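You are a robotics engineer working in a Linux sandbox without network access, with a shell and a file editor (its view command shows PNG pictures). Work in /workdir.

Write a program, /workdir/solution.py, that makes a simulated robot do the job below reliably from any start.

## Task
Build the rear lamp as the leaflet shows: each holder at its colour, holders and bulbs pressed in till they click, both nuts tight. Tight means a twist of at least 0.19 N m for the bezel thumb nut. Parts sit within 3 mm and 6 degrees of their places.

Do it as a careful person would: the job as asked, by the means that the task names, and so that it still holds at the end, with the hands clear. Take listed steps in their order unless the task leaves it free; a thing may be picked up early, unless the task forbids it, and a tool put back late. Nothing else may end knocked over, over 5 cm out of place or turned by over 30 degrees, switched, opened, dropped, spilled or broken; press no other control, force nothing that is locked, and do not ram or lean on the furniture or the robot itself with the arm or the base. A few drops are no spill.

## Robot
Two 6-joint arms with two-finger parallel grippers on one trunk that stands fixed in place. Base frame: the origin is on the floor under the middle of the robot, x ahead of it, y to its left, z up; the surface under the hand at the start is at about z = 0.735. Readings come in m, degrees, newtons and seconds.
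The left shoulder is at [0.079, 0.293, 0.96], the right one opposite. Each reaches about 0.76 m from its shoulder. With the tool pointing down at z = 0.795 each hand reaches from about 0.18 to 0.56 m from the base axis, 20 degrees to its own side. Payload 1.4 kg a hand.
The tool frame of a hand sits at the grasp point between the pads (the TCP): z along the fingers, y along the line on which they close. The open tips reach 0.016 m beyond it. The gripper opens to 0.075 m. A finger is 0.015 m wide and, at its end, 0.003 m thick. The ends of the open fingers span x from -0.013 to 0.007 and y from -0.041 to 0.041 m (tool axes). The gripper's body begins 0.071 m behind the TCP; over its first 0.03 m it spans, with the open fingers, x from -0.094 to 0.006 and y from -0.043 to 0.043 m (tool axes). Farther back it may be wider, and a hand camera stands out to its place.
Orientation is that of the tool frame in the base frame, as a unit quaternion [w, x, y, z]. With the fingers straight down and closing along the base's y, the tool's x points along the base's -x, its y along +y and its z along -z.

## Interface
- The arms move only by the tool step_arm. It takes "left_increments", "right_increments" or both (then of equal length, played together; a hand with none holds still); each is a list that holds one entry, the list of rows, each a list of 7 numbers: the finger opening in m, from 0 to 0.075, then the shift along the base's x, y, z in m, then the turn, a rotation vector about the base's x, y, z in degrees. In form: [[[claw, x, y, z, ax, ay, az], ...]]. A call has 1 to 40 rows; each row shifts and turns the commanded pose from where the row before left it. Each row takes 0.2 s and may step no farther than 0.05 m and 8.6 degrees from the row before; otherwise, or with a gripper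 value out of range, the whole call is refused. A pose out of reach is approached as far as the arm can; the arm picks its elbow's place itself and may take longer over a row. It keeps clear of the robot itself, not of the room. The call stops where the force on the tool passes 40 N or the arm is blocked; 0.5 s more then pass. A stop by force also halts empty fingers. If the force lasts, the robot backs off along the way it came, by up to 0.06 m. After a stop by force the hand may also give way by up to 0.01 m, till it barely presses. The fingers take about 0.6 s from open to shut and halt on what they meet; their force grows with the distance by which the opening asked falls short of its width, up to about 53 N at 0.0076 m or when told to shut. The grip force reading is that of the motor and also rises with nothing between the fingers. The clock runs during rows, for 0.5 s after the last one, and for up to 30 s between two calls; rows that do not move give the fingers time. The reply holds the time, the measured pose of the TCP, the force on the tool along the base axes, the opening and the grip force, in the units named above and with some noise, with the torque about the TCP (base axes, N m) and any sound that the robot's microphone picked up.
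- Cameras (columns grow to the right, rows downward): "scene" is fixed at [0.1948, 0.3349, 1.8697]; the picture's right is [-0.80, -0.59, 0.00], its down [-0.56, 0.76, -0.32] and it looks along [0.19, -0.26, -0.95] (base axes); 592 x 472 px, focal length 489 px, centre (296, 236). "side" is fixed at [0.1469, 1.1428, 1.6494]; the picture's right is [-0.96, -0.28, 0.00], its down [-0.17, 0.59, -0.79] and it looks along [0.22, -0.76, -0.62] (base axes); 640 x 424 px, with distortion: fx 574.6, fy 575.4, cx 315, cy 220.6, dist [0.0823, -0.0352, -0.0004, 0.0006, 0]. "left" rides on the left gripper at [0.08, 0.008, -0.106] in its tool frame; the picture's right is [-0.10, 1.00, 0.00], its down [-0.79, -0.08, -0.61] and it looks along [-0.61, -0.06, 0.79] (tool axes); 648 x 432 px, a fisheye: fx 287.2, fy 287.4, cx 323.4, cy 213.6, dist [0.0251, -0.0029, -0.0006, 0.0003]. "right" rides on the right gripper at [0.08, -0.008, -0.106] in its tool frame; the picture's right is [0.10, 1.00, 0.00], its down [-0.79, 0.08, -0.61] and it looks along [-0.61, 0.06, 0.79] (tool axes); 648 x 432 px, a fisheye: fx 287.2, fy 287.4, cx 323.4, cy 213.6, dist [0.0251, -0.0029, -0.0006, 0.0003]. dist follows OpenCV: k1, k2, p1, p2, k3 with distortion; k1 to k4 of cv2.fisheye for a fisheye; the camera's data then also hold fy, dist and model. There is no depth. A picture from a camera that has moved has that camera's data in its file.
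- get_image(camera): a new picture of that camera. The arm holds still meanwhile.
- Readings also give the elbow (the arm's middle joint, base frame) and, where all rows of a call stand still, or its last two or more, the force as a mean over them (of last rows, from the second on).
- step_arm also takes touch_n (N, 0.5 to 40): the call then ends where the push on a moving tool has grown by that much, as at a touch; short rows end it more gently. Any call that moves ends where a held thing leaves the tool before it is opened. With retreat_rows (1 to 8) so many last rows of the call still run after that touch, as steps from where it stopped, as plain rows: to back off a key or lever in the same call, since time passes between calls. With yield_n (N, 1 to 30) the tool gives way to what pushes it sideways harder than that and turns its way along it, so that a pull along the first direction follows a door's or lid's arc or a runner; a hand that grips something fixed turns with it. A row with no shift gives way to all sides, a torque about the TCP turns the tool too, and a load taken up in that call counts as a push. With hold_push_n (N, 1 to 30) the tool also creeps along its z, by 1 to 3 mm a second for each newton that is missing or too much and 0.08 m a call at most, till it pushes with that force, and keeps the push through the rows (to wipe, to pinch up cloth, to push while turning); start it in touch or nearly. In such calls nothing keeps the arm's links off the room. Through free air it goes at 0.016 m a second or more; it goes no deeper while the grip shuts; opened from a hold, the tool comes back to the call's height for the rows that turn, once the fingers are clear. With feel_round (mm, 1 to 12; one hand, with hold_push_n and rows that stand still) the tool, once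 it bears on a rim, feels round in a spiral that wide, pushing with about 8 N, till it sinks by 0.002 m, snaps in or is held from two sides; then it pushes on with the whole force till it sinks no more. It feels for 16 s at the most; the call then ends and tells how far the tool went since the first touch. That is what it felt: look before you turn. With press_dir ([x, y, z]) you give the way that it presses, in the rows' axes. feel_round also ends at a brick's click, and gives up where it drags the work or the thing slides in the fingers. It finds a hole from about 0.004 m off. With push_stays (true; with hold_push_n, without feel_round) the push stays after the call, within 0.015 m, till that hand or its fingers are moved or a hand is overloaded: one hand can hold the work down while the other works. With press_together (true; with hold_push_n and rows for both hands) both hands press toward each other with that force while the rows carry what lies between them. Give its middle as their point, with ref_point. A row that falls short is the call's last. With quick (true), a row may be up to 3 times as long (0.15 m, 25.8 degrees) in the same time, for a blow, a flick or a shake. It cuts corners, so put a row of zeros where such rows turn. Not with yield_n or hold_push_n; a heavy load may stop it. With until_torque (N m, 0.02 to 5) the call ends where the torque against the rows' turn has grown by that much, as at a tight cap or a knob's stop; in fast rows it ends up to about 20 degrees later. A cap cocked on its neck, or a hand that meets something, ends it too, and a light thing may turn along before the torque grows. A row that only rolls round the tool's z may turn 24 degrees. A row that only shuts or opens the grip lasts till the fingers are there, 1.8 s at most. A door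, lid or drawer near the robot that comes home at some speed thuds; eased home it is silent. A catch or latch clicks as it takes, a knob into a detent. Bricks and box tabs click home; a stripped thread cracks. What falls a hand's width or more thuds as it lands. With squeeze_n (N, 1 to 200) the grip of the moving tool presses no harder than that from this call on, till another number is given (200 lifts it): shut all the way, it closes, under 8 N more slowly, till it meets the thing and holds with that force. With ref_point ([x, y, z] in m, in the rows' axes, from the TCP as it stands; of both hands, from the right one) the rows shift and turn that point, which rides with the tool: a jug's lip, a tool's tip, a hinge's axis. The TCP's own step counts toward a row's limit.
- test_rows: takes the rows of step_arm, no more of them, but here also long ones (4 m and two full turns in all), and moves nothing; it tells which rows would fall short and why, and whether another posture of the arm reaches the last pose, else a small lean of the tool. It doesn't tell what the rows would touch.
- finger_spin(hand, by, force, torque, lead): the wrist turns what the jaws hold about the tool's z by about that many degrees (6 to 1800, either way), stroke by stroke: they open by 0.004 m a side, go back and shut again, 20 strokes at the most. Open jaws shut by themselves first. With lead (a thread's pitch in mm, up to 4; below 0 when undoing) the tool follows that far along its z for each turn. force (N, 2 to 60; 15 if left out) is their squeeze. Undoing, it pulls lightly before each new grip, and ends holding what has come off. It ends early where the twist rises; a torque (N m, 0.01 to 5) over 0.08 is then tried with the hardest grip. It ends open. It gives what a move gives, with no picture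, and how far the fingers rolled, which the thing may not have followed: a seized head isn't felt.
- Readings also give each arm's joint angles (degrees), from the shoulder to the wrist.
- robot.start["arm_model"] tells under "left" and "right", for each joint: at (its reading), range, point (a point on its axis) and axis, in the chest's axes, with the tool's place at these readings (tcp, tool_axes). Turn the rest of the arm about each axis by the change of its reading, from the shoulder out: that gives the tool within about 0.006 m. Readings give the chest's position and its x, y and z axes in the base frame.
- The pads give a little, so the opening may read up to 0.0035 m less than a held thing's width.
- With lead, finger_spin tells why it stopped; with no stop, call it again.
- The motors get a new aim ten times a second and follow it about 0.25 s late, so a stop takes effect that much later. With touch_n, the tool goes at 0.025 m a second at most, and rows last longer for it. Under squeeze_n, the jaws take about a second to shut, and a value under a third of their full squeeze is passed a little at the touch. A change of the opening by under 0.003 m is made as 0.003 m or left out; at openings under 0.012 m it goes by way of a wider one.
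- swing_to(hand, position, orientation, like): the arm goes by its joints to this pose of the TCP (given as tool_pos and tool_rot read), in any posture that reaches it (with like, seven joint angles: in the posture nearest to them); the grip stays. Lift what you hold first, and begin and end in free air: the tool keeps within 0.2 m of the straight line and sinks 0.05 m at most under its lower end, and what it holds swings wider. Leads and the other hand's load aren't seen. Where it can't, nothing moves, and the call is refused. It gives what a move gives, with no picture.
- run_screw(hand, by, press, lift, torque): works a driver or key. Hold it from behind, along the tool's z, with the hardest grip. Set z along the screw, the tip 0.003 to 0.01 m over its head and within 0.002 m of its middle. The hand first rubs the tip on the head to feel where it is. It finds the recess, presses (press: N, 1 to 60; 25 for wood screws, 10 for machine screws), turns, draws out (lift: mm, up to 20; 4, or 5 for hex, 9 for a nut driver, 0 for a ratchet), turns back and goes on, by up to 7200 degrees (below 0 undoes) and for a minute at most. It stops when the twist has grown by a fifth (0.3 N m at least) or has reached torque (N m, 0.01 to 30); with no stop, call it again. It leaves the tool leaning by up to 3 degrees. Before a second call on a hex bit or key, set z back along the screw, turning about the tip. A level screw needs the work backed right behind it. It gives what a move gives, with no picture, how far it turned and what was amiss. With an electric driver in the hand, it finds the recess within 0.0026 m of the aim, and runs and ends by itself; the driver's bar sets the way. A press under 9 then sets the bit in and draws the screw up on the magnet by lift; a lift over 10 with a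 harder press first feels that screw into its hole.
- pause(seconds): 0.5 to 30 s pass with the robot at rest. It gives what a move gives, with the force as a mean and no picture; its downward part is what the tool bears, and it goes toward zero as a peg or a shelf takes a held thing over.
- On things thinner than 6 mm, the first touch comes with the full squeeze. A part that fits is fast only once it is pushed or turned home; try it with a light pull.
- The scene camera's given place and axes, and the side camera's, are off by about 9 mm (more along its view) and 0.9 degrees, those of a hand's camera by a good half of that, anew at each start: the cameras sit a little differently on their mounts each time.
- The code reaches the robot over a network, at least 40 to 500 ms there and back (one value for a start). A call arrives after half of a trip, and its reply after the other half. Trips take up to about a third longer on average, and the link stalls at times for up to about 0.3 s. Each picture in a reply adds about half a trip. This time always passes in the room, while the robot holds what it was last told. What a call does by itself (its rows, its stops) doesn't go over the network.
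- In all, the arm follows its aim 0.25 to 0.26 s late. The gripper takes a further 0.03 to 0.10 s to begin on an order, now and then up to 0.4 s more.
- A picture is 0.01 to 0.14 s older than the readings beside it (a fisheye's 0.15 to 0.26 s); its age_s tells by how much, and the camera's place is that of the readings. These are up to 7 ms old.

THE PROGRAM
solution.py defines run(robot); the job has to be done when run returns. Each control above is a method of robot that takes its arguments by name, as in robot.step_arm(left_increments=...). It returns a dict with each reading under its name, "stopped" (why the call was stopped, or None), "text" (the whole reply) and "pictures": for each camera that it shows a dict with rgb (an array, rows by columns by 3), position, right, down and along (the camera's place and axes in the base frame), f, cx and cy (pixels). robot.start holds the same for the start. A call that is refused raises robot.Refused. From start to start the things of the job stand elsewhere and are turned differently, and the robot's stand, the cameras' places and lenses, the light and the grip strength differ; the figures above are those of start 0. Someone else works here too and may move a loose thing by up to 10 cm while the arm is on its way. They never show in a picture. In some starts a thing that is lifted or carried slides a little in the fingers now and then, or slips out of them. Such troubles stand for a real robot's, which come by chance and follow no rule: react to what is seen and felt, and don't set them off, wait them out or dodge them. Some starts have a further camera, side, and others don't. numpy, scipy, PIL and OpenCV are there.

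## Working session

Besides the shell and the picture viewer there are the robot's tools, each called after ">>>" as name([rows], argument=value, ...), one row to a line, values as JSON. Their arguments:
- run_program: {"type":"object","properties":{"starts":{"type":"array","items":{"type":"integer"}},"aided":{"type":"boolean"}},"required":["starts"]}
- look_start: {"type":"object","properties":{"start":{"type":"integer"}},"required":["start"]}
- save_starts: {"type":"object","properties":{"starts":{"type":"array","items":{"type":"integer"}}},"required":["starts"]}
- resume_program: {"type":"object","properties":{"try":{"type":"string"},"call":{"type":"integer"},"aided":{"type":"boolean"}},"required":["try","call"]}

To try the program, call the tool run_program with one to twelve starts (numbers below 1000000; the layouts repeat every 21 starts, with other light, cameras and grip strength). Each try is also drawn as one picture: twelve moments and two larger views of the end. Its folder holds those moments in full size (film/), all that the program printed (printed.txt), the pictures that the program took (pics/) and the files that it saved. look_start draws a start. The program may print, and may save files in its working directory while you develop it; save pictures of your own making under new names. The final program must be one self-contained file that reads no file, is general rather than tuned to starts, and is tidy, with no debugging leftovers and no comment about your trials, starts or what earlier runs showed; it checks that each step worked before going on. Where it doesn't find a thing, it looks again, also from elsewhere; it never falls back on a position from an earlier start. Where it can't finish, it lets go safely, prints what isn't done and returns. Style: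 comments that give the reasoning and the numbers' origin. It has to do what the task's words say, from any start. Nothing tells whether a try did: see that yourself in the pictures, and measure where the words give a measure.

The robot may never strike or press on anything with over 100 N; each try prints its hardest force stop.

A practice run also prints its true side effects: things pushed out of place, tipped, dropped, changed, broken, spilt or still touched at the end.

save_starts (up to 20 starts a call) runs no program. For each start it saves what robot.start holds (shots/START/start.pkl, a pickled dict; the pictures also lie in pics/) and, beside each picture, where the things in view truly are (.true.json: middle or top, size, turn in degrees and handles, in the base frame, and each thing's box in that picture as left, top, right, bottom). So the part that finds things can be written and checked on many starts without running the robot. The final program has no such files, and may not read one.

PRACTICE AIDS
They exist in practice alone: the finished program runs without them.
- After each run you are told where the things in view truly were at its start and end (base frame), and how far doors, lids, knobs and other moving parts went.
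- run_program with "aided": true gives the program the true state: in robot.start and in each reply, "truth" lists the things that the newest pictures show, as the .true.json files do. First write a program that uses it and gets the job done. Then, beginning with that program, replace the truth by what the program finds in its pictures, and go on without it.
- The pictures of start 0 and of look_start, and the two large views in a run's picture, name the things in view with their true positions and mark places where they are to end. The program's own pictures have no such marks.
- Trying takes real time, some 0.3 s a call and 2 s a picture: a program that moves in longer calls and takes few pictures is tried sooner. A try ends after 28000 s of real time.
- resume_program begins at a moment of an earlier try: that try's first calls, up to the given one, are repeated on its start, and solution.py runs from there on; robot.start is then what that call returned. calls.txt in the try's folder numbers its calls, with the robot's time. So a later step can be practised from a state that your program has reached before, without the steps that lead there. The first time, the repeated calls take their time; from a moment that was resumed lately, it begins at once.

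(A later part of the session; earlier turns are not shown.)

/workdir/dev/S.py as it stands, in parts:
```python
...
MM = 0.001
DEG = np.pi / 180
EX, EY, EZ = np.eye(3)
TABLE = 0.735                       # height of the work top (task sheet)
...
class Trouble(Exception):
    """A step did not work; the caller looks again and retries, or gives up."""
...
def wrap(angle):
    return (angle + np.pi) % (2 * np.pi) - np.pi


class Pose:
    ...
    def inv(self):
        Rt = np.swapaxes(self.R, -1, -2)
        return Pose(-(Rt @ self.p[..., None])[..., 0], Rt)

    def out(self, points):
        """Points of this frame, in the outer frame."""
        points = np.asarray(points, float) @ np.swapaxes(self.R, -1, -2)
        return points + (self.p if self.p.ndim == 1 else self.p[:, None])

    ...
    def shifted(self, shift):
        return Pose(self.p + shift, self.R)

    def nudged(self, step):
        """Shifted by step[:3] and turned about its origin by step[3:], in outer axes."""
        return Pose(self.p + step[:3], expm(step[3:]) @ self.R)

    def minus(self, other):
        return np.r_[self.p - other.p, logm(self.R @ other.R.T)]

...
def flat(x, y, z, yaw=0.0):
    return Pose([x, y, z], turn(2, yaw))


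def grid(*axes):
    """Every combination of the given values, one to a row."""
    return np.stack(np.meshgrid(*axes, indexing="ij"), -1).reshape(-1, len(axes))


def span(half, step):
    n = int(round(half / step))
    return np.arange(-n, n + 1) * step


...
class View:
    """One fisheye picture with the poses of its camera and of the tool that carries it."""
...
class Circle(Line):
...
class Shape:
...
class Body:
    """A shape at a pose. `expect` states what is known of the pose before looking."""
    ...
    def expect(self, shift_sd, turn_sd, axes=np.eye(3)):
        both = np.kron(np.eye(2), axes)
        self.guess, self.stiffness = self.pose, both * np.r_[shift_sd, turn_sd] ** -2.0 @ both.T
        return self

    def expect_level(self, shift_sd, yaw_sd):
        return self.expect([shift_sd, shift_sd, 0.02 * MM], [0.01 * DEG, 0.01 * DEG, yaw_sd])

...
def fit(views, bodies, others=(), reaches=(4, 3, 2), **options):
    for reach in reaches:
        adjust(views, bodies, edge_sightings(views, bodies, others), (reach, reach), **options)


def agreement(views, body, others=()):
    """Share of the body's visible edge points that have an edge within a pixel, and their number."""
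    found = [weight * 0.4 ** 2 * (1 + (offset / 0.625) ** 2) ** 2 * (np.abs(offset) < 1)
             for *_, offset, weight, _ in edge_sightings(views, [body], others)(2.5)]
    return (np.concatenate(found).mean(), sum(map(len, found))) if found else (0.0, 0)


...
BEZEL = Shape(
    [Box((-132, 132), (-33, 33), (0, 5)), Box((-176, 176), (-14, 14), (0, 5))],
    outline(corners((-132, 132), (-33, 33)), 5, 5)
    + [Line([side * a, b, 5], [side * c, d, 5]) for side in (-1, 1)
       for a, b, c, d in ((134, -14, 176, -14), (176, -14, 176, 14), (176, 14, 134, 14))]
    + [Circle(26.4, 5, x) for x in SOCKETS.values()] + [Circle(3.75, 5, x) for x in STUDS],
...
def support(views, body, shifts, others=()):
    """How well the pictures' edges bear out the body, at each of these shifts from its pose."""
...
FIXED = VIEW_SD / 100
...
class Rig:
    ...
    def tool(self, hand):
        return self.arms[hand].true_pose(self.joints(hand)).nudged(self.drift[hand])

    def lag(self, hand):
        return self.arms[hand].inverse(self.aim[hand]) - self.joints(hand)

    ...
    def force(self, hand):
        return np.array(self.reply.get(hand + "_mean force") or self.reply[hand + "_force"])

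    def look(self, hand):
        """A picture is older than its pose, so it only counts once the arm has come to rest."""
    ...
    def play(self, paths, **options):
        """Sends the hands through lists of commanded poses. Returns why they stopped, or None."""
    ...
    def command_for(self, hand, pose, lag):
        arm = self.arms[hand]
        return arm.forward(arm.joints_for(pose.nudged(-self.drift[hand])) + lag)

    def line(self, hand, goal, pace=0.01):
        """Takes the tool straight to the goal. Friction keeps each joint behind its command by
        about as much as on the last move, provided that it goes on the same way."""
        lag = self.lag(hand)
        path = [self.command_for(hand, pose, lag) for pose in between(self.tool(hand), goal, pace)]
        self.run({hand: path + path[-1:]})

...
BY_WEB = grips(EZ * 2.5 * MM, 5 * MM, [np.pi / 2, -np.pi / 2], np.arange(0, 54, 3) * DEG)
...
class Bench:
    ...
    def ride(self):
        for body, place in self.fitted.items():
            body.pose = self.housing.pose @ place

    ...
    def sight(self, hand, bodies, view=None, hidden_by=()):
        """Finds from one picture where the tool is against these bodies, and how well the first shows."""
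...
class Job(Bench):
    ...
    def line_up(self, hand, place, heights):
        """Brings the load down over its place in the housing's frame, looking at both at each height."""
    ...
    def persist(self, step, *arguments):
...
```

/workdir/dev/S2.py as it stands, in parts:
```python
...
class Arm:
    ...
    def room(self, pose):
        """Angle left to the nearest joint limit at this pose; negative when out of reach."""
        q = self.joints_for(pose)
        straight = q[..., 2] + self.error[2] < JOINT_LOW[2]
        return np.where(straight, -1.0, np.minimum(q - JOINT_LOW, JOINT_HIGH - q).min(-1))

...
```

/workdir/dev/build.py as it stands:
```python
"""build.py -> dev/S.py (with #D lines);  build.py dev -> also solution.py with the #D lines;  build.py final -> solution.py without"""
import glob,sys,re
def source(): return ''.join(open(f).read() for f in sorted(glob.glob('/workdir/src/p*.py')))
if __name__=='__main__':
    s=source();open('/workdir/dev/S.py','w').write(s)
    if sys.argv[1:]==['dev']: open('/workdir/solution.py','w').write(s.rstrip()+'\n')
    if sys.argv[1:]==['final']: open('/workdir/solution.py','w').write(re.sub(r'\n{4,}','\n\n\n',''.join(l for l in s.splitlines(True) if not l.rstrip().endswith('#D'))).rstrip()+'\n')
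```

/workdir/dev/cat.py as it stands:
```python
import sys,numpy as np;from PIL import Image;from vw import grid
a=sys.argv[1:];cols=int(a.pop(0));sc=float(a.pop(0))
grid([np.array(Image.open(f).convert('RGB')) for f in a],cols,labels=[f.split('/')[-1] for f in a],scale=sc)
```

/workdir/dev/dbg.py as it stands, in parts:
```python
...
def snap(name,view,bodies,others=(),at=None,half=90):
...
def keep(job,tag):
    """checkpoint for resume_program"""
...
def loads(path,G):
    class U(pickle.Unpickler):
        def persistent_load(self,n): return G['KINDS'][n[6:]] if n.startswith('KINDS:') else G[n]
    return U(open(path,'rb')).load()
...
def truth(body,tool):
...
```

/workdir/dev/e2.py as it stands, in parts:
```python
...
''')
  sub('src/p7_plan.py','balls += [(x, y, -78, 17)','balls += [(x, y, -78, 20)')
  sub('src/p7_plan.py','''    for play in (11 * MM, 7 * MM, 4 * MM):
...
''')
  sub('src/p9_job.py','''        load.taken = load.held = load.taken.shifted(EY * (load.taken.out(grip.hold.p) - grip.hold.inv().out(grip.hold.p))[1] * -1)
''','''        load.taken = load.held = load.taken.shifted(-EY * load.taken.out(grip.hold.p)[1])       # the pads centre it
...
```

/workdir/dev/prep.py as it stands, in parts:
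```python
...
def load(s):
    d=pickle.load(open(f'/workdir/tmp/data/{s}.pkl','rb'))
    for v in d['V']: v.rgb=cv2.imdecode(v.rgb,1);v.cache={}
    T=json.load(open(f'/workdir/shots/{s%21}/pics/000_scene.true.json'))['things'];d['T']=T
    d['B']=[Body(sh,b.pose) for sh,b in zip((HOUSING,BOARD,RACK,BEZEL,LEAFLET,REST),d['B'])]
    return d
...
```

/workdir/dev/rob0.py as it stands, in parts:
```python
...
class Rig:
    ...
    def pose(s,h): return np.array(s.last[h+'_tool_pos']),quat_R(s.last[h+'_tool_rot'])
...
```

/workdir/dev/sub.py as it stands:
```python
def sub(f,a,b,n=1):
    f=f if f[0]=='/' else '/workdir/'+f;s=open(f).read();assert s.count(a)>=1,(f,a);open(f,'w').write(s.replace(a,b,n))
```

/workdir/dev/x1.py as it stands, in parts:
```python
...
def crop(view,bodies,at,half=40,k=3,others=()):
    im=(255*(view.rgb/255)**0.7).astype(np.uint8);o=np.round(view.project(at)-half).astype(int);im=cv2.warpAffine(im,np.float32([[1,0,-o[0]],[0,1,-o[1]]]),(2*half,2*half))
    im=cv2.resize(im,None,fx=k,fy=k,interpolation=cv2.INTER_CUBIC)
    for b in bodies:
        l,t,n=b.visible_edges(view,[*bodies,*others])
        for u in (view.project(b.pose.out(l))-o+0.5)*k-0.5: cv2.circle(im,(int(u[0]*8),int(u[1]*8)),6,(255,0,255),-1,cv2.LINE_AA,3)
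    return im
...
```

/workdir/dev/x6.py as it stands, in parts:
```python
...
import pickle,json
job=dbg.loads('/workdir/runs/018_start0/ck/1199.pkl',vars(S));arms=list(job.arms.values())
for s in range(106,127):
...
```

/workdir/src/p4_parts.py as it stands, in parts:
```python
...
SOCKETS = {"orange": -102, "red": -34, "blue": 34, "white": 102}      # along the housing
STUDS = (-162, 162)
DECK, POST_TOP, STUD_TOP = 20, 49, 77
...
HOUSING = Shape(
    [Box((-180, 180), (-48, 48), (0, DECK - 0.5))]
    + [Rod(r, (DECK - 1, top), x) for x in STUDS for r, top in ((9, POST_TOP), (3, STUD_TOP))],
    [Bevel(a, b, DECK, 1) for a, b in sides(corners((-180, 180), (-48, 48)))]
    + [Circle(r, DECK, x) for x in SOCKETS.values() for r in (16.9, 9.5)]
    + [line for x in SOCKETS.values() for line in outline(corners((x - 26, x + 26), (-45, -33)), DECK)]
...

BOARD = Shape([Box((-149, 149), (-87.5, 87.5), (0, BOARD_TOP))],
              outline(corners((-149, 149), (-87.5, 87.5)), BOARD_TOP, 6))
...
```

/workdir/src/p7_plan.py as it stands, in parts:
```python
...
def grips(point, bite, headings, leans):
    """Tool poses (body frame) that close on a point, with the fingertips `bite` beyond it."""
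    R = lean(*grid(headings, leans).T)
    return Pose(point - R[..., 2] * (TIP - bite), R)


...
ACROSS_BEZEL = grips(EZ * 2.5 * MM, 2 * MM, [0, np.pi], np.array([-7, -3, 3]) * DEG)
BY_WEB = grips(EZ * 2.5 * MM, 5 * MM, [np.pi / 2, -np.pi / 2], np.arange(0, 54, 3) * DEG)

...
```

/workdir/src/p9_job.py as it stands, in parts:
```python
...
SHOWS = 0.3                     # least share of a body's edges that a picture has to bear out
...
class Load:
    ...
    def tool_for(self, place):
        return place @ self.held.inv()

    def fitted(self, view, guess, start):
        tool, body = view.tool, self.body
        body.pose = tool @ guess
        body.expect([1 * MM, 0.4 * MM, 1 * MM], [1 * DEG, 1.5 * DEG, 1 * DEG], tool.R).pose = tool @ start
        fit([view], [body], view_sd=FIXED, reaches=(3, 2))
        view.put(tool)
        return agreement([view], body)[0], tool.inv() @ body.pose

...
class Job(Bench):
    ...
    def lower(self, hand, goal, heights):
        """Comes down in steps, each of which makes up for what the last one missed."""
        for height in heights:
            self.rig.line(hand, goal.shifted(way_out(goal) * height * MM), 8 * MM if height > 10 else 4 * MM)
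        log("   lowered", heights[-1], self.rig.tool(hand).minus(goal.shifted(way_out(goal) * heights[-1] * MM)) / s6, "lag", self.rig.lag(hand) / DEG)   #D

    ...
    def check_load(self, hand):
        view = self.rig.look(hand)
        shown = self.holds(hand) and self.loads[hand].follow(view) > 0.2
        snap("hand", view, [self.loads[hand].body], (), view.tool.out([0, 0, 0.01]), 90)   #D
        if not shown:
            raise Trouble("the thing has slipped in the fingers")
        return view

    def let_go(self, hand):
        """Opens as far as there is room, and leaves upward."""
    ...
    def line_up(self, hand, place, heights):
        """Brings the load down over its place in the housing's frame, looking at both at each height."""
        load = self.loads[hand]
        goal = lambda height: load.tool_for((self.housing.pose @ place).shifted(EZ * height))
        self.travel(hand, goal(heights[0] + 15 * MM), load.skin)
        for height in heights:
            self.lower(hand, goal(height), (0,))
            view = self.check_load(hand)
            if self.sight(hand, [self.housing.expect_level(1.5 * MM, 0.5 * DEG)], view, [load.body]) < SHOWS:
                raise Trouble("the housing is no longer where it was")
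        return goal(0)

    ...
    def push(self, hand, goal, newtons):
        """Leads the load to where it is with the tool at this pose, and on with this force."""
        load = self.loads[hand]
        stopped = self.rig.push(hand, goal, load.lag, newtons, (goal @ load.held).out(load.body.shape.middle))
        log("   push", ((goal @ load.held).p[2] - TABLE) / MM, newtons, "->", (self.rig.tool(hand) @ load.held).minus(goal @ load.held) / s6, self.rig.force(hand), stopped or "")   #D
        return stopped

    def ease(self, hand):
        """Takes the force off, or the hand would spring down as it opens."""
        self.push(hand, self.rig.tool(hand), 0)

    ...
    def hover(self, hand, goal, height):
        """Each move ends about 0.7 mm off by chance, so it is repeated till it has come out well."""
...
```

```bash
cd /workdir; cut -c1-200 runs/019_start0/out.txt; cd dev; python3 cat.py 4 0.65 ../runs/019_start0/dbg/*.jpg
```

```text
[1199] checkpoint 16 ('bezel', 'grey') 0 t=2098.8
[1207] aim lost right [ 0.1  -2.06  4.9  -2.51  0.1  -0.29]
[1208] bezel 0.51 [565.63  -0.88 758.99] -82.66
[1208] across inf
[1208] web 1.62 [ 0.32 -0.44  0.74] -72.66
[1210]    lowered 42 [ 2.37  0.47 -4.22  0.07 -0.07 -0.37] lag [ 0.29 -0.84  0.9  -0.57 -0.56 -0.36]
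[1211] sight q [ 32.84  71.53  30.68  49.62 -12.89 -23.02] 0.85 368 drift [-0.7  -0.27 -3.4  -0.09  0.32 -0.01] moved in tool [-2.65  0.54  0.11 -0.09 -0.01 -0.36]
[1212]    lowered 22 [ 0.05  1.51  3.96  0.18 -0.21 -0.39] lag [ 0.15 -0.76  1.59 -1.15 -0.38  0.15]
[1213] sight q [ 33.05  71.87  32.54  47.33 -13.03 -22.93] 0.76 364 drift [ 0.52 -0.21 -1.18  0.32 -0.05  0.01] moved in tool [3.64 0.92 0.22 0.31 0.38 0.1 ]
[1218]    hover 0 [-0.11  0.64 -2.29]
[1220]    lowered 0 [ 1.25  0.13  4.44  0.22 -0.35 -0.02] lag [ 0.17  0.15 -0.57  0.31 -0.43 -0.15]
[1221]    lowered 0 [ 0.55 -0.22  0.21 -0.05 -0.04  0.03] lag [ 0.21 -0.01 -0.21  0.14 -0.4  -0.23]
[1223] shut 16.30 of 18.00 52.70 [ 0.93 -0.23  1.04 -0.14  0.1  -0.12]
[1225] in hand 0.61 [ 0.43 -0.23  0.45  0.1  -0.2   0.08] TRUE d [ 7.9 -1.  -7.8] tilt 2 mine 1.6
[1226]    >> step_arm stopped in row 4 (right hand): the held thing left the tool; the commanded pose is now the measured one
[1226] TROUBLE a move was stopped (stopped in row 4 (right hand): the held thing left the tool; the commanded pose is now the measured one)
[1230] aim lost left [-0.23 -2.83  5.79 -2.81 -0.15 -0.06]
[1236] bezel 0.17 [537.48 -28.4  882.77] -85.72
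[1242] aim lost left [ 0.53  2.5  -5.34  2.84 -0.04 -0.48]
[1258] bezel 0.85 [492.1 -10.  735. ] -80.42
[1258] across 2.12
[1260]    lowered 42 [ 1.41  0.31  2.41  0.31 -0.53 -0.19] lag [ 0.1   0.99 -0.99  0.67 -0.33 -0.05]
[1261] sight q [  27.58   60.52   56.46   57.49    5.28 -107.45] 0.94 204 drift [-0.06 -0.54  1.3   0.35  0.08  0.01] moved in tool [ 1.69  0.5   1.55 -0.03 -0.38  0.18]
[1262]    lowered 22 [-0.31 -1.09 -3.63 -0.25  0.6   0.15] lag [ 0.21  0.04  0.07 -0.12 -0.39 -0.32]
[1263] sight q [  27.91   64.1    55.69   55.99    4.86 -107.63] 0.96 176 drift [-0.01 -0.23  1.13  0.34  0.11 -0.  ] moved in tool [ 0.53 -0.1  -0.39  0.04  0.06 -0.04]
[1266]    hover 0.50 [-0.32  0.1  -1.24]
[1268]    lowered 0 [ 1.84  0.15  1.32  0.21 -0.37  0.01] lag [-0.01  0.51  0.22  0.11  0.16  0.27]
[1270] shut 65.70 of 66.00 52.50 [0.56 0.26 1.22 0.01 0.09 0.03]
[1272] SLID? 0.73 0.79 [-1.37  0.26  0.01 -0.41 -0.63 -0.04]
[1272] in hand 0.73 [-1.5   0.13  0.43 -0.19 -0.42  0.12] TRUE d [11.8 -1.8 -1.7] tilt 2 mine 1.9
[1274]    lowered 0 [ 0.09  1.69  0.82  0.21 -0.12  0.16] lag [ 0.13 -0.35  0.51  0.21 -0.4  -0.05]
[1275] in hand 0.71 [-1.38  0.12 -0.84 -1.49  0.42 -0.29] TRUE d [13.6 -0.8 -2. ] tilt 1 mine 1.3
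[1275] sight q [57.4  45.01 72.68 65.38 -5.52 32.34] 0.54 99 drift [ 0.84  0.94  0.32  0.15 -0.05 -0.04] moved in tool [ 3.03  3.14  0.56 -0.09  0.11 -0.41]
[1276]    lowered 0 [-1.97 -1.75 -3.88 -0.8   0.53  0.16] lag [ 0.01 -1.    0.5  -0.08 -0.41 -0.11]
[1277] in hand 0.75 [-1.24 -0.13 -1.22 -0.32  0.    0.04] TRUE d [12.4 -1.  -3.1] tilt 1 mine 0.9
[1277] sight q [57.77 44.04 78.1  60.87 -6.13 31.99] 0.79 31 drift [ 0.52  0.47  1.44  0.06 -0.03  0.  ] moved in tool [ 0.25  1.12  1.   -0.01 -0.06 -0.02]
[1281]    hover 0 [0.18 0.57 0.56]
[1281] checkpoint bezel over studs
```

View /workdir/tmp/m.png

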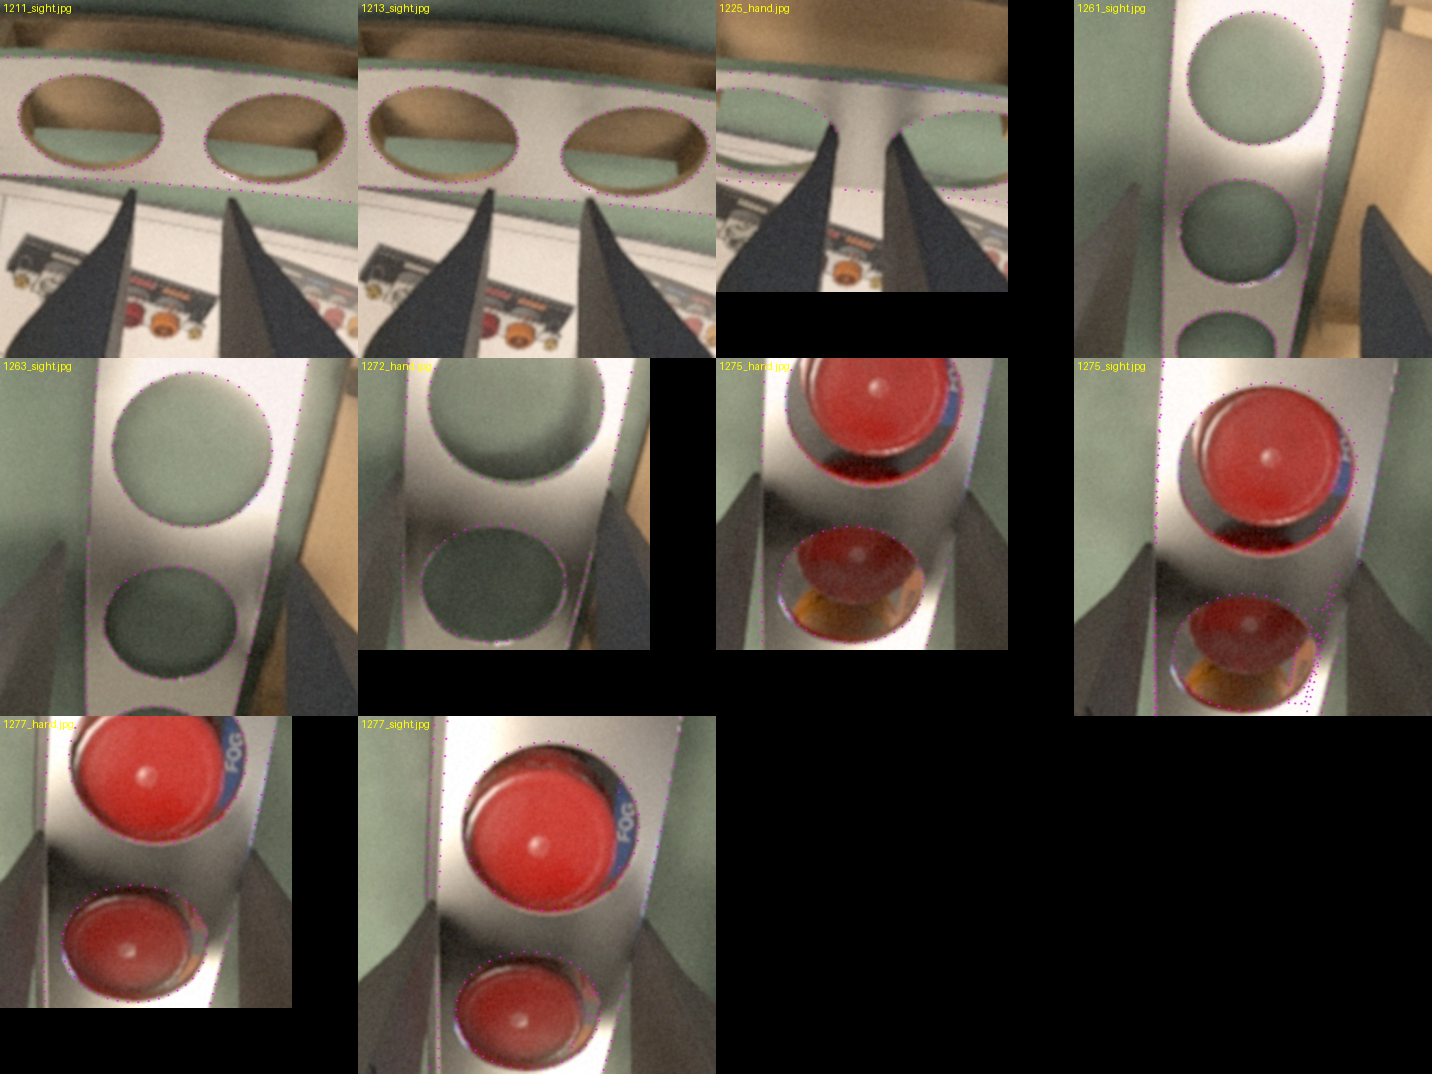

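```bash
cd /workdir; ls runs/019_start0/pics | grep png | tr '\n' ' '; grep get_image runs/019_start0/calls.txt | tail -40 | tr '\n' ';'; cat runs/019_start0/pics/$(ls runs/019_start0/pics | grep json | tail -1)
```

```text
1269_left.png 1271_left.png 1273_left.png 1276_right.png 1278_right.png 1281_right.png 1284_right.png 1296_right.png 1302_left.png 1304_left.png 1307_right.png 1310_left.png 1312_left.png 1314_left.png 1316_left.png 1318_left.png 1321_right.png 1323_right.png 1325_right.png 1327_right.png 1329_right.png 1332_right.png 1334_right.png 1343_right.png 1347_right.png 1349_right.png 1152 2023.6 s get_image;1154 2026.0 s get_image;1156 2029.6 s get_image;1158 2033.0 s get_image;1161 2039.7 s get_image;1164 2044.7 s get_image;1166 2047.1 s get_image;1168 2050.7 s get_image;1170 2054.2 s get_image;1173 2061.1 s get_image;1175 2063.0 s get_image;1186 2079.0 s get_image;1189 2084.9 s get_image;1191 2087.1 s get_image;1199 2098.8 s get_image;1201 2103.3 s get_image;1203 2106.9 s get_image;1206 2114.7 s get_image;1208 2117.5 s get_image;1211 2122.5 s get_image;1213 2124.2 s get_image;1225 2141.5 s get_image;1231 2154.9 s get_image;1233 2157.8 s get_image;1236 2164.8 s get_image;1239 2173.1 s get_image;1241 2177.1 s get_image;1243 2179.5 s get_image;1245 2182.3 s get_image;1247 2186.7 s get_image;1250 2194.3 s get_image;1252 2197.7 s get_image;1254 2202.4 s get_image;1256 2204.6 s get_image;1258 2208.5 s get_image;1261 2217.6 s get_image;1263 2219.4 s get_image;1272 2231.5 s get_image;1275 2240.8 s get_image;1277 2242.8 s get_image;{"position": [0.3046, -0.0574, 0.9502], "right": [-0.9937, -0.0992, -0.0523], "down": [-0.1118, 0.8446, 0.5237], "along": [-0.0078, 0.5261, -0.8503], "f": 287.2, "cx": 323.4, "cy": 213.6, "fy": 287.4, "dist": [0.0251, -0.0029, -0.0006,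 0.0003], "model": "fisheye", "age_s": 0.192}
```

```bash
cd /workdir/dev; cat >> x1.py <<'E'
def pic(job,path,opening):
    import json;from PIL import Image
    p=json.load(open(path+'.json'));p['rgb']=np.array(Image.open(path+'.png').convert('RGB'));h=path.split('_')[-1]
    return View(p,job.arms[h],job.rig.mount[h],opening)
E
cat > x7.py <<'E'
from x1 import *
job=dbg.loads('/workdir/runs/018_start0/ck/1199.pkl',vars(S))
v=pic(job,'/workdir/runs/019_start0/pics/1296_right',0.0163)
k=9;hold=BY_WEB[k];b=Body(BEZEL,v.tool@hold.inv());P0=b.pose
sh=grid(span(.012,.001),span(.004,.001),span(.012,.001))@v.tool.R.T
s=support([v],b,sh);print(s.max(),sh[s.argmax()]@v.tool.R/MM);b.pose=b.pose.shifted(sh[s.argmax()])
fit([v],[b.expect([5*MM]*3,[5*DEG]*3)],view_sd=FIXED);print(agreement([v],b),(v.tool.inv()@b.pose).minus(hold.inv())/dbg.s6,'down',-v.tool.R[2])
v2=pic(job,'/workdir/runs/019_start0/pics/1284_right',0.029);b2=Body(BEZEL,flat(.5656,-.0009,.759,-82.66*DEG));
fit([v2],[b2.expect([5*MM]*3,[5*DEG]*3)],view_sd=FIXED);print(agreement([v2],b2),b2.pose.p*1000,b2.pose.axis)
v3=pic(job,'/workdir/runs/019_start0/pics/1349_right',0.0657)
vw.grid([crop(v,[b],v.tool.out([0,0,0.01]),200,2),cv2.resize(v3.rgb,None,fx=1.3,fy=1.3)],2)
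E
python3 x7.py
```

```text
0.5176802084479534 [2. 0. 1.]
(np.float64(0.8029237859608496), 340) [ 1.49  0.04  2.05 -0.46 -0.02  0.01] down [0.43 0.02 0.9 ]
(np.float64(0.837415738214981), 365) [566.32   0.83 759.42] [-0.  0.  1.]
```

View /workdir/tmp/m.png

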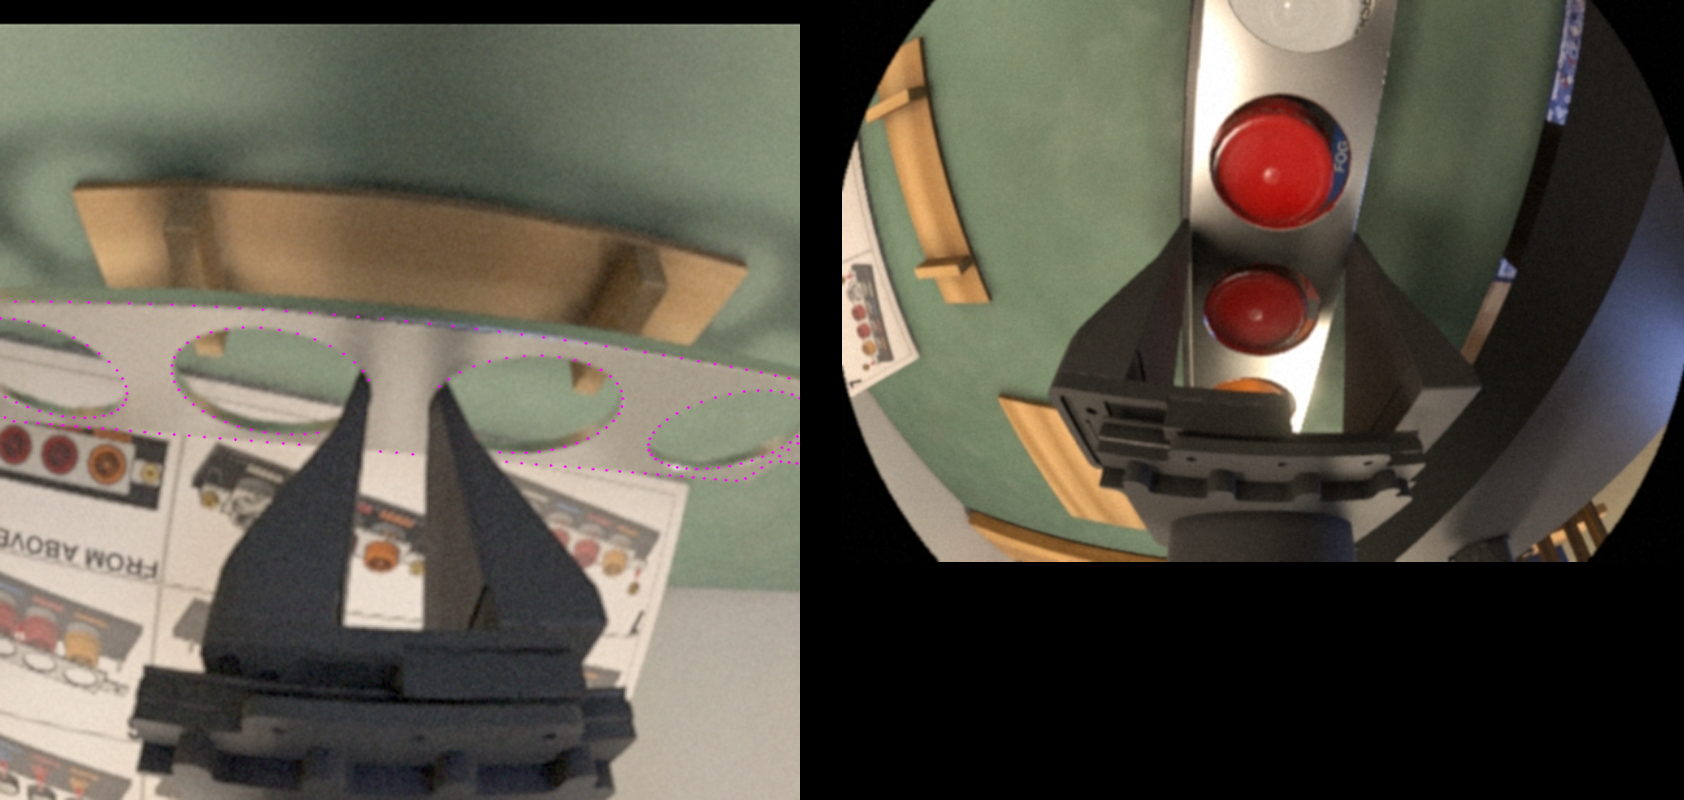

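```bash
cd /workdir/dev; cat > e3.py <<'E'
from e2 import *
sub('src/p7_plan.py','BY_WEB = grips(EZ * 2.5 * MM, 5 * MM,','BY_WEB = grips(EZ * 2.5 * MM, 10 * MM,')
sub('src/p4_parts.py','''BOARD = Shape(''','''# With the bezel in the hand, little but the lenses' tops shows of the lamp.
LAMP = Shape(HOUSING.solids, HOUSING.edges + [Circle(24.45, 77.3, x) for x in SOCKETS.values()])

BOARD = Shape(''')
sub('src/p9_job.py','''            if self.sight(hand, [self.housing.expect_level(1.5 * MM, 0.5 * DEG)], view, [load.body]) < SHOWS:
                raise Trouble("the housing is no longer where it was")
''','''            lamp = Body(LAMP if load.body is self.bezel else HOUSING, self.housing.pose).expect_level(1.5 * MM, 0.5 * DEG)
            if self.sight(hand, [lamp], view, [load.body]) < SHOWS:
                raise Trouble("the housing is no longer where it was")
            self.housing.pose = lamp.pose
            self.ride()
''')
E
python3 e3.py; python3 build.py dev; cat > ../tmp/exp.py <<'E'
hand='right';load=job.loads[hand];rig=job.rig
for x in job.room.bodies: x.skin=x.kind.skin if isinstance(x,Part) else x.shape.skin
place=flat(0,0,POST_TOP*MM,np.pi if abs(wrap(load.body.pose.yaw-job.housing.pose.yaw))>1 else 0)
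entry=28*MM
def ends(): return ((rig.tool(hand)@load.held).out(np.array([[x*MM,0,0] for x in STUDS]))[:,2]-TABLE)/MM-POST_TOP
rng=np.random.default_rng(0)
for trial,off in enumerate([(0,0,0),(2,0,0),(0,2,0),(0,0,0.6),(-1.5,-1.5,-0.4),(1,-1,0.8)]):
    rig.line(hand,load.tool_for((job.housing.pose@place).shifted(EZ*(entry+16*MM))),4*MM)
    for height in (entry+12*MM,entry+7*MM):
        job.lower(hand,load.tool_for((job.housing.pose@place).shifted(EZ*height)),(0,))
        view=job.check_load(hand)
        lamp=Body(LAMP,job.housing.pose).expect_level(1.5*MM,0.5*DEG);job.sight(hand,[lamp],view,[load.body]);job.housing.pose=lamp.pose;job.ride()
    seat=job.housing.pose@place
    at=lambda h,d=(0,0,0): load.tool_for(seat.nudged(np.r_[(off[0]+d[0])*MM,(off[1]+d[1])*MM,h,0,0,(off[2]+d[2])*DEG]))
    job.hover(hand,at(0),entry+3*MM);load.lag=rig.lag(hand)
    log('TRIAL',off,ends(),rig.tool(hand).minus(at(0))/s6)
    job.push(hand,at(entry-2*MM),0);log(ends())
    job.push(hand,at(entry-7*MM),0);log(ends())
    for r in (2,3,4,5):
        if ends().max()<entry/MM-4: break
        path=[rig.command_for(hand,at(entry-7*MM,(r*np.cos(a),r*np.sin(a),r*0.3*np.sin(2.5*a))),load.lag) for a in np.arange(1,25)*np.pi/6]
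        rig.play({hand:path+[rig.command_for(hand,at(entry-7*MM),load.lag)]*2})
        log('dither',r,ends(),rig.tool(hand).minus(at(0))/s6,rig.force(hand))
    v=rig.look(hand);snap('try',v,[],(),None)
    if ends().max()<entry/MM-4:
        job.push(hand,at(12*MM),0);log('deep',ends(),dbg.truth(load.body,None))
    if trial==5: break
    job.push(hand,at(entry+8*MM),0);log('up',ends())
job.push(hand,at(0),2);log('seat',ends());job.ease(hand);job.let_go(hand)
job.bezel.pose=job.housing.pose@place;job.fitted[job.bezel]=place;job.done.append((('bezel','grey'),0))
dbg.keep(job,'bezel on')
E
echo /workdir/runs/019_start0/ck/1281.pkl > ../tmp/resume
```

```text
(no output)
```

>>> resume_program(try="019_start0", call=1281, aided=true)

```text
start 0: the program crashed; ended at 2287 s after 9 calls; force stops 1, the hardest at 40 N; side effects: none; picture: runs/020_start0/film.png
truly, at the start (base frame, m): rear lamp housing middle [0.45, 0.015, 0.771], turned -90.0 degrees; reflector cup middle [0.471, 0.544, 0.754], turned 21.0 degrees; amber lens middle [0.534, 0.418, 0.763], turned -180.0 degrees; reflector cup middle [0.446, 0.418, 0.757], turned -180.0 degrees; red lens middle [0.691, 0.311, 0.754], turned -146.0 degrees; reflector cup middle [0.446, 0.342, 0.757], turned -180.0 degrees; red lens middle [0.557, 0.512, 0.763], turned 13.0 degrees; reflector cup middle [0.461, 0.243, 0.757], turned 167.0 degrees; clear lens middle [0.566, 0.234, 0.76], turned -2.0 degrees; lamp bezel middle [0.578, -0.002, 0.761], turned -83.0 degrees; orange bulb holder middle [0.418, -0.185, 0.746], turned 106.0 degrees; amber flasher bulb middle [0.485, -0.312, 0.768], turned 0.0 degrees; red bulb holder middle [0.369, -0.411, 0.747], turned 31.0 degrees; clear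 signal bulb middle [0.522, -0.447, 0.754], turned -36.0 degrees; blue bulb holder middle [0.423, -0.556, 0.747], turned 107.0 degrees; clear signal bulb middle [0.459, -0.383, 0.768], turned 142.0 degrees
truly, at the end (base frame, m): rear lamp housing middle [0.311, 0.005, 0.771], turned -91.0 degrees; reflector cup middle [0.31, -0.096, 0.768], turned 176.0 degrees; amber lens middle [0.313, 0.106, 0.794], turned 133.0 degrees; reflector cup middle [0.311, -0.029, 0.768], turned -123.0 degrees; red lens middle [0.313, 0.039, 0.794], turned 71.0 degrees; reflector cup middle [0.312, 0.038, 0.768], turned 16.0 degrees; red lens middle [0.311, -0.029, 0.794], turned 130.0 degrees; reflector cup middle [0.313, 0.106, 0.768], turned -61.0 degrees; clear lens middle [0.31, -0.096, 0.794], turned -98.0 degrees; lamp bezel middle [0.33, -0.439, 0.737], turned -73.0 degrees; clear signal bulb middle [0.309, -0.097, 0.784], turned 83.0 degrees; white bulb holder middle [0.309, -0.097, 0.76], turned 175.0 degrees; bezel thumb nut middle [0.537, -0.361, 0.752], turned 35.0 degrees; bezel thumb nut middle [0.666, -0.28, 0.743], turned -30.0 degrees; lens board middle [0.49, 0.38, 0.739], turned -180.0 degrees; bulb holder board middle [0.485, -0.35, 0.746], turned 0.0 degrees
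Traceback (most recent call last):
  File "solution.py", line 2310, in run
    if dbg.experiment(job, globals()): return   #D
       ~~~~~~~~~~~~~~^^^^^^^^^^^^^^^^
  File "/workdir/dev/dbg.py", line 53, in experiment
    G['job']=job;exec(open('/workdir/tmp/exp.py').read(),G);return True
                 ~~~~^^^^^^^^^^^^^^^^^^^^^^^^^^^^^^^^^^^^^^
  File "<string>", line 11, in <module>
  File "solution.py", line 2004, in check_load
    raise Trouble("the thing has slipped in the fingers")
<run_path>.Trouble: the thing has slipped in the fingers
```

```bash
cd /workdir/dev; python3 - <<'E'
s=open('../tmp/exp.py').read()
body=s[s.index('entry=28*MM'):]
new='''for x in job.room.bodies: x.skin=x.kind.skin if isinstance(x,Part) else x.shape.skin
def lay(job,hand,place):
  load=job.loads[hand];rig=job.rig
  job.line_up(hand,place,(44*MM,))
'''+''.join('  '+l+'\n' for l in body.splitlines())+'''Job.lay_bezel=lay
job.persist(job.fit_bezel)
'''
open('../tmp/exp.py','w').write(new)
E
echo /workdir/runs/018_start0/ck/1199.pkl > ../tmp/resume
```

```text
(no output)
```

>>> resume_program(try="018_start0", call=1199, aided=true)

```text
start 0: the program ran to its end; ended at 2347 s after 151 calls; force stops 0; side effects: none; picture: runs/021_start0/film.png
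truly, at the start (base frame, m): rear lamp housing middle [0.45, 0.015, 0.771], turned -90.0 degrees; reflector cup middle [0.471, 0.544, 0.754], turned 21.0 degrees; amber lens middle [0.534, 0.418, 0.763], turned -180.0 degrees; reflector cup middle [0.446, 0.418, 0.757], turned -180.0 degrees; red lens middle [0.691, 0.311, 0.754], turned -146.0 degrees; reflector cup middle [0.446, 0.342, 0.757], turned -180.0 degrees; red lens middle [0.557, 0.512, 0.763], turned 13.0 degrees; reflector cup middle [0.461, 0.243, 0.757], turned 167.0 degrees; clear lens middle [0.566, 0.234, 0.76], turned -2.0 degrees; lamp bezel middle [0.578, -0.002, 0.761], turned -83.0 degrees; orange bulb holder middle [0.418, -0.185, 0.746], turned 106.0 degrees; amber flasher bulb middle [0.485, -0.312, 0.768], turned 0.0 degrees; red bulb holder middle [0.369, -0.411, 0.747], turned 31.0 degrees; clear signal bulb middle [0.522, -0.447, 0.754], turned -36.0 degrees; blue bulb holder middle [0.423, -0.556, 0.747], turned 107.0 degrees; clear signal bulb middle [0.459, -0.383, 0.768], turned 142.0 degrees
truly, at the end (base frame, m): rear lamp housing middle [0.311, 0.005, 0.771], turned -91.0 degrees; reflector cup middle [0.31, -0.097, 0.768], turned 178.0 degrees; amber lens middle [0.314, 0.107, 0.794], turned 134.0 degrees; red lens middle [0.313, 0.039, 0.794], turned 67.0 degrees; red lens middle [0.311, -0.029, 0.794], turned 132.0 degrees; reflector cup middle [0.313, 0.107, 0.768], turned -60.0 degrees; clear lens middle [0.309, -0.097, 0.794], turned -96.0 degrees; lamp bezel middle [0.311, 0.005, 0.786], turned 89.0 degrees; clear signal bulb middle [0.309, -0.097, 0.784], turned 83.0 degrees; white bulb holder middle [0.309, -0.097, 0.76], turned 175.0 degrees; bezel thumb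 nut middle [0.537, -0.361, 0.752], turned 35.0 degrees; bezel thumb nut middle [0.666, -0.28, 0.743], turned -30.0 degrees; lens board middle [0.49, 0.38, 0.739], turned -180.0 degrees; bezel rest middle [0.582, 0.0, 0.747], turned -83.0 degrees; bulb holder board middle [0.485, -0.35, 0.746], turned 0.0 degrees; rear lamp leaflet middle [0.765, -0.02, 0.868], turned -96.0 degrees
```

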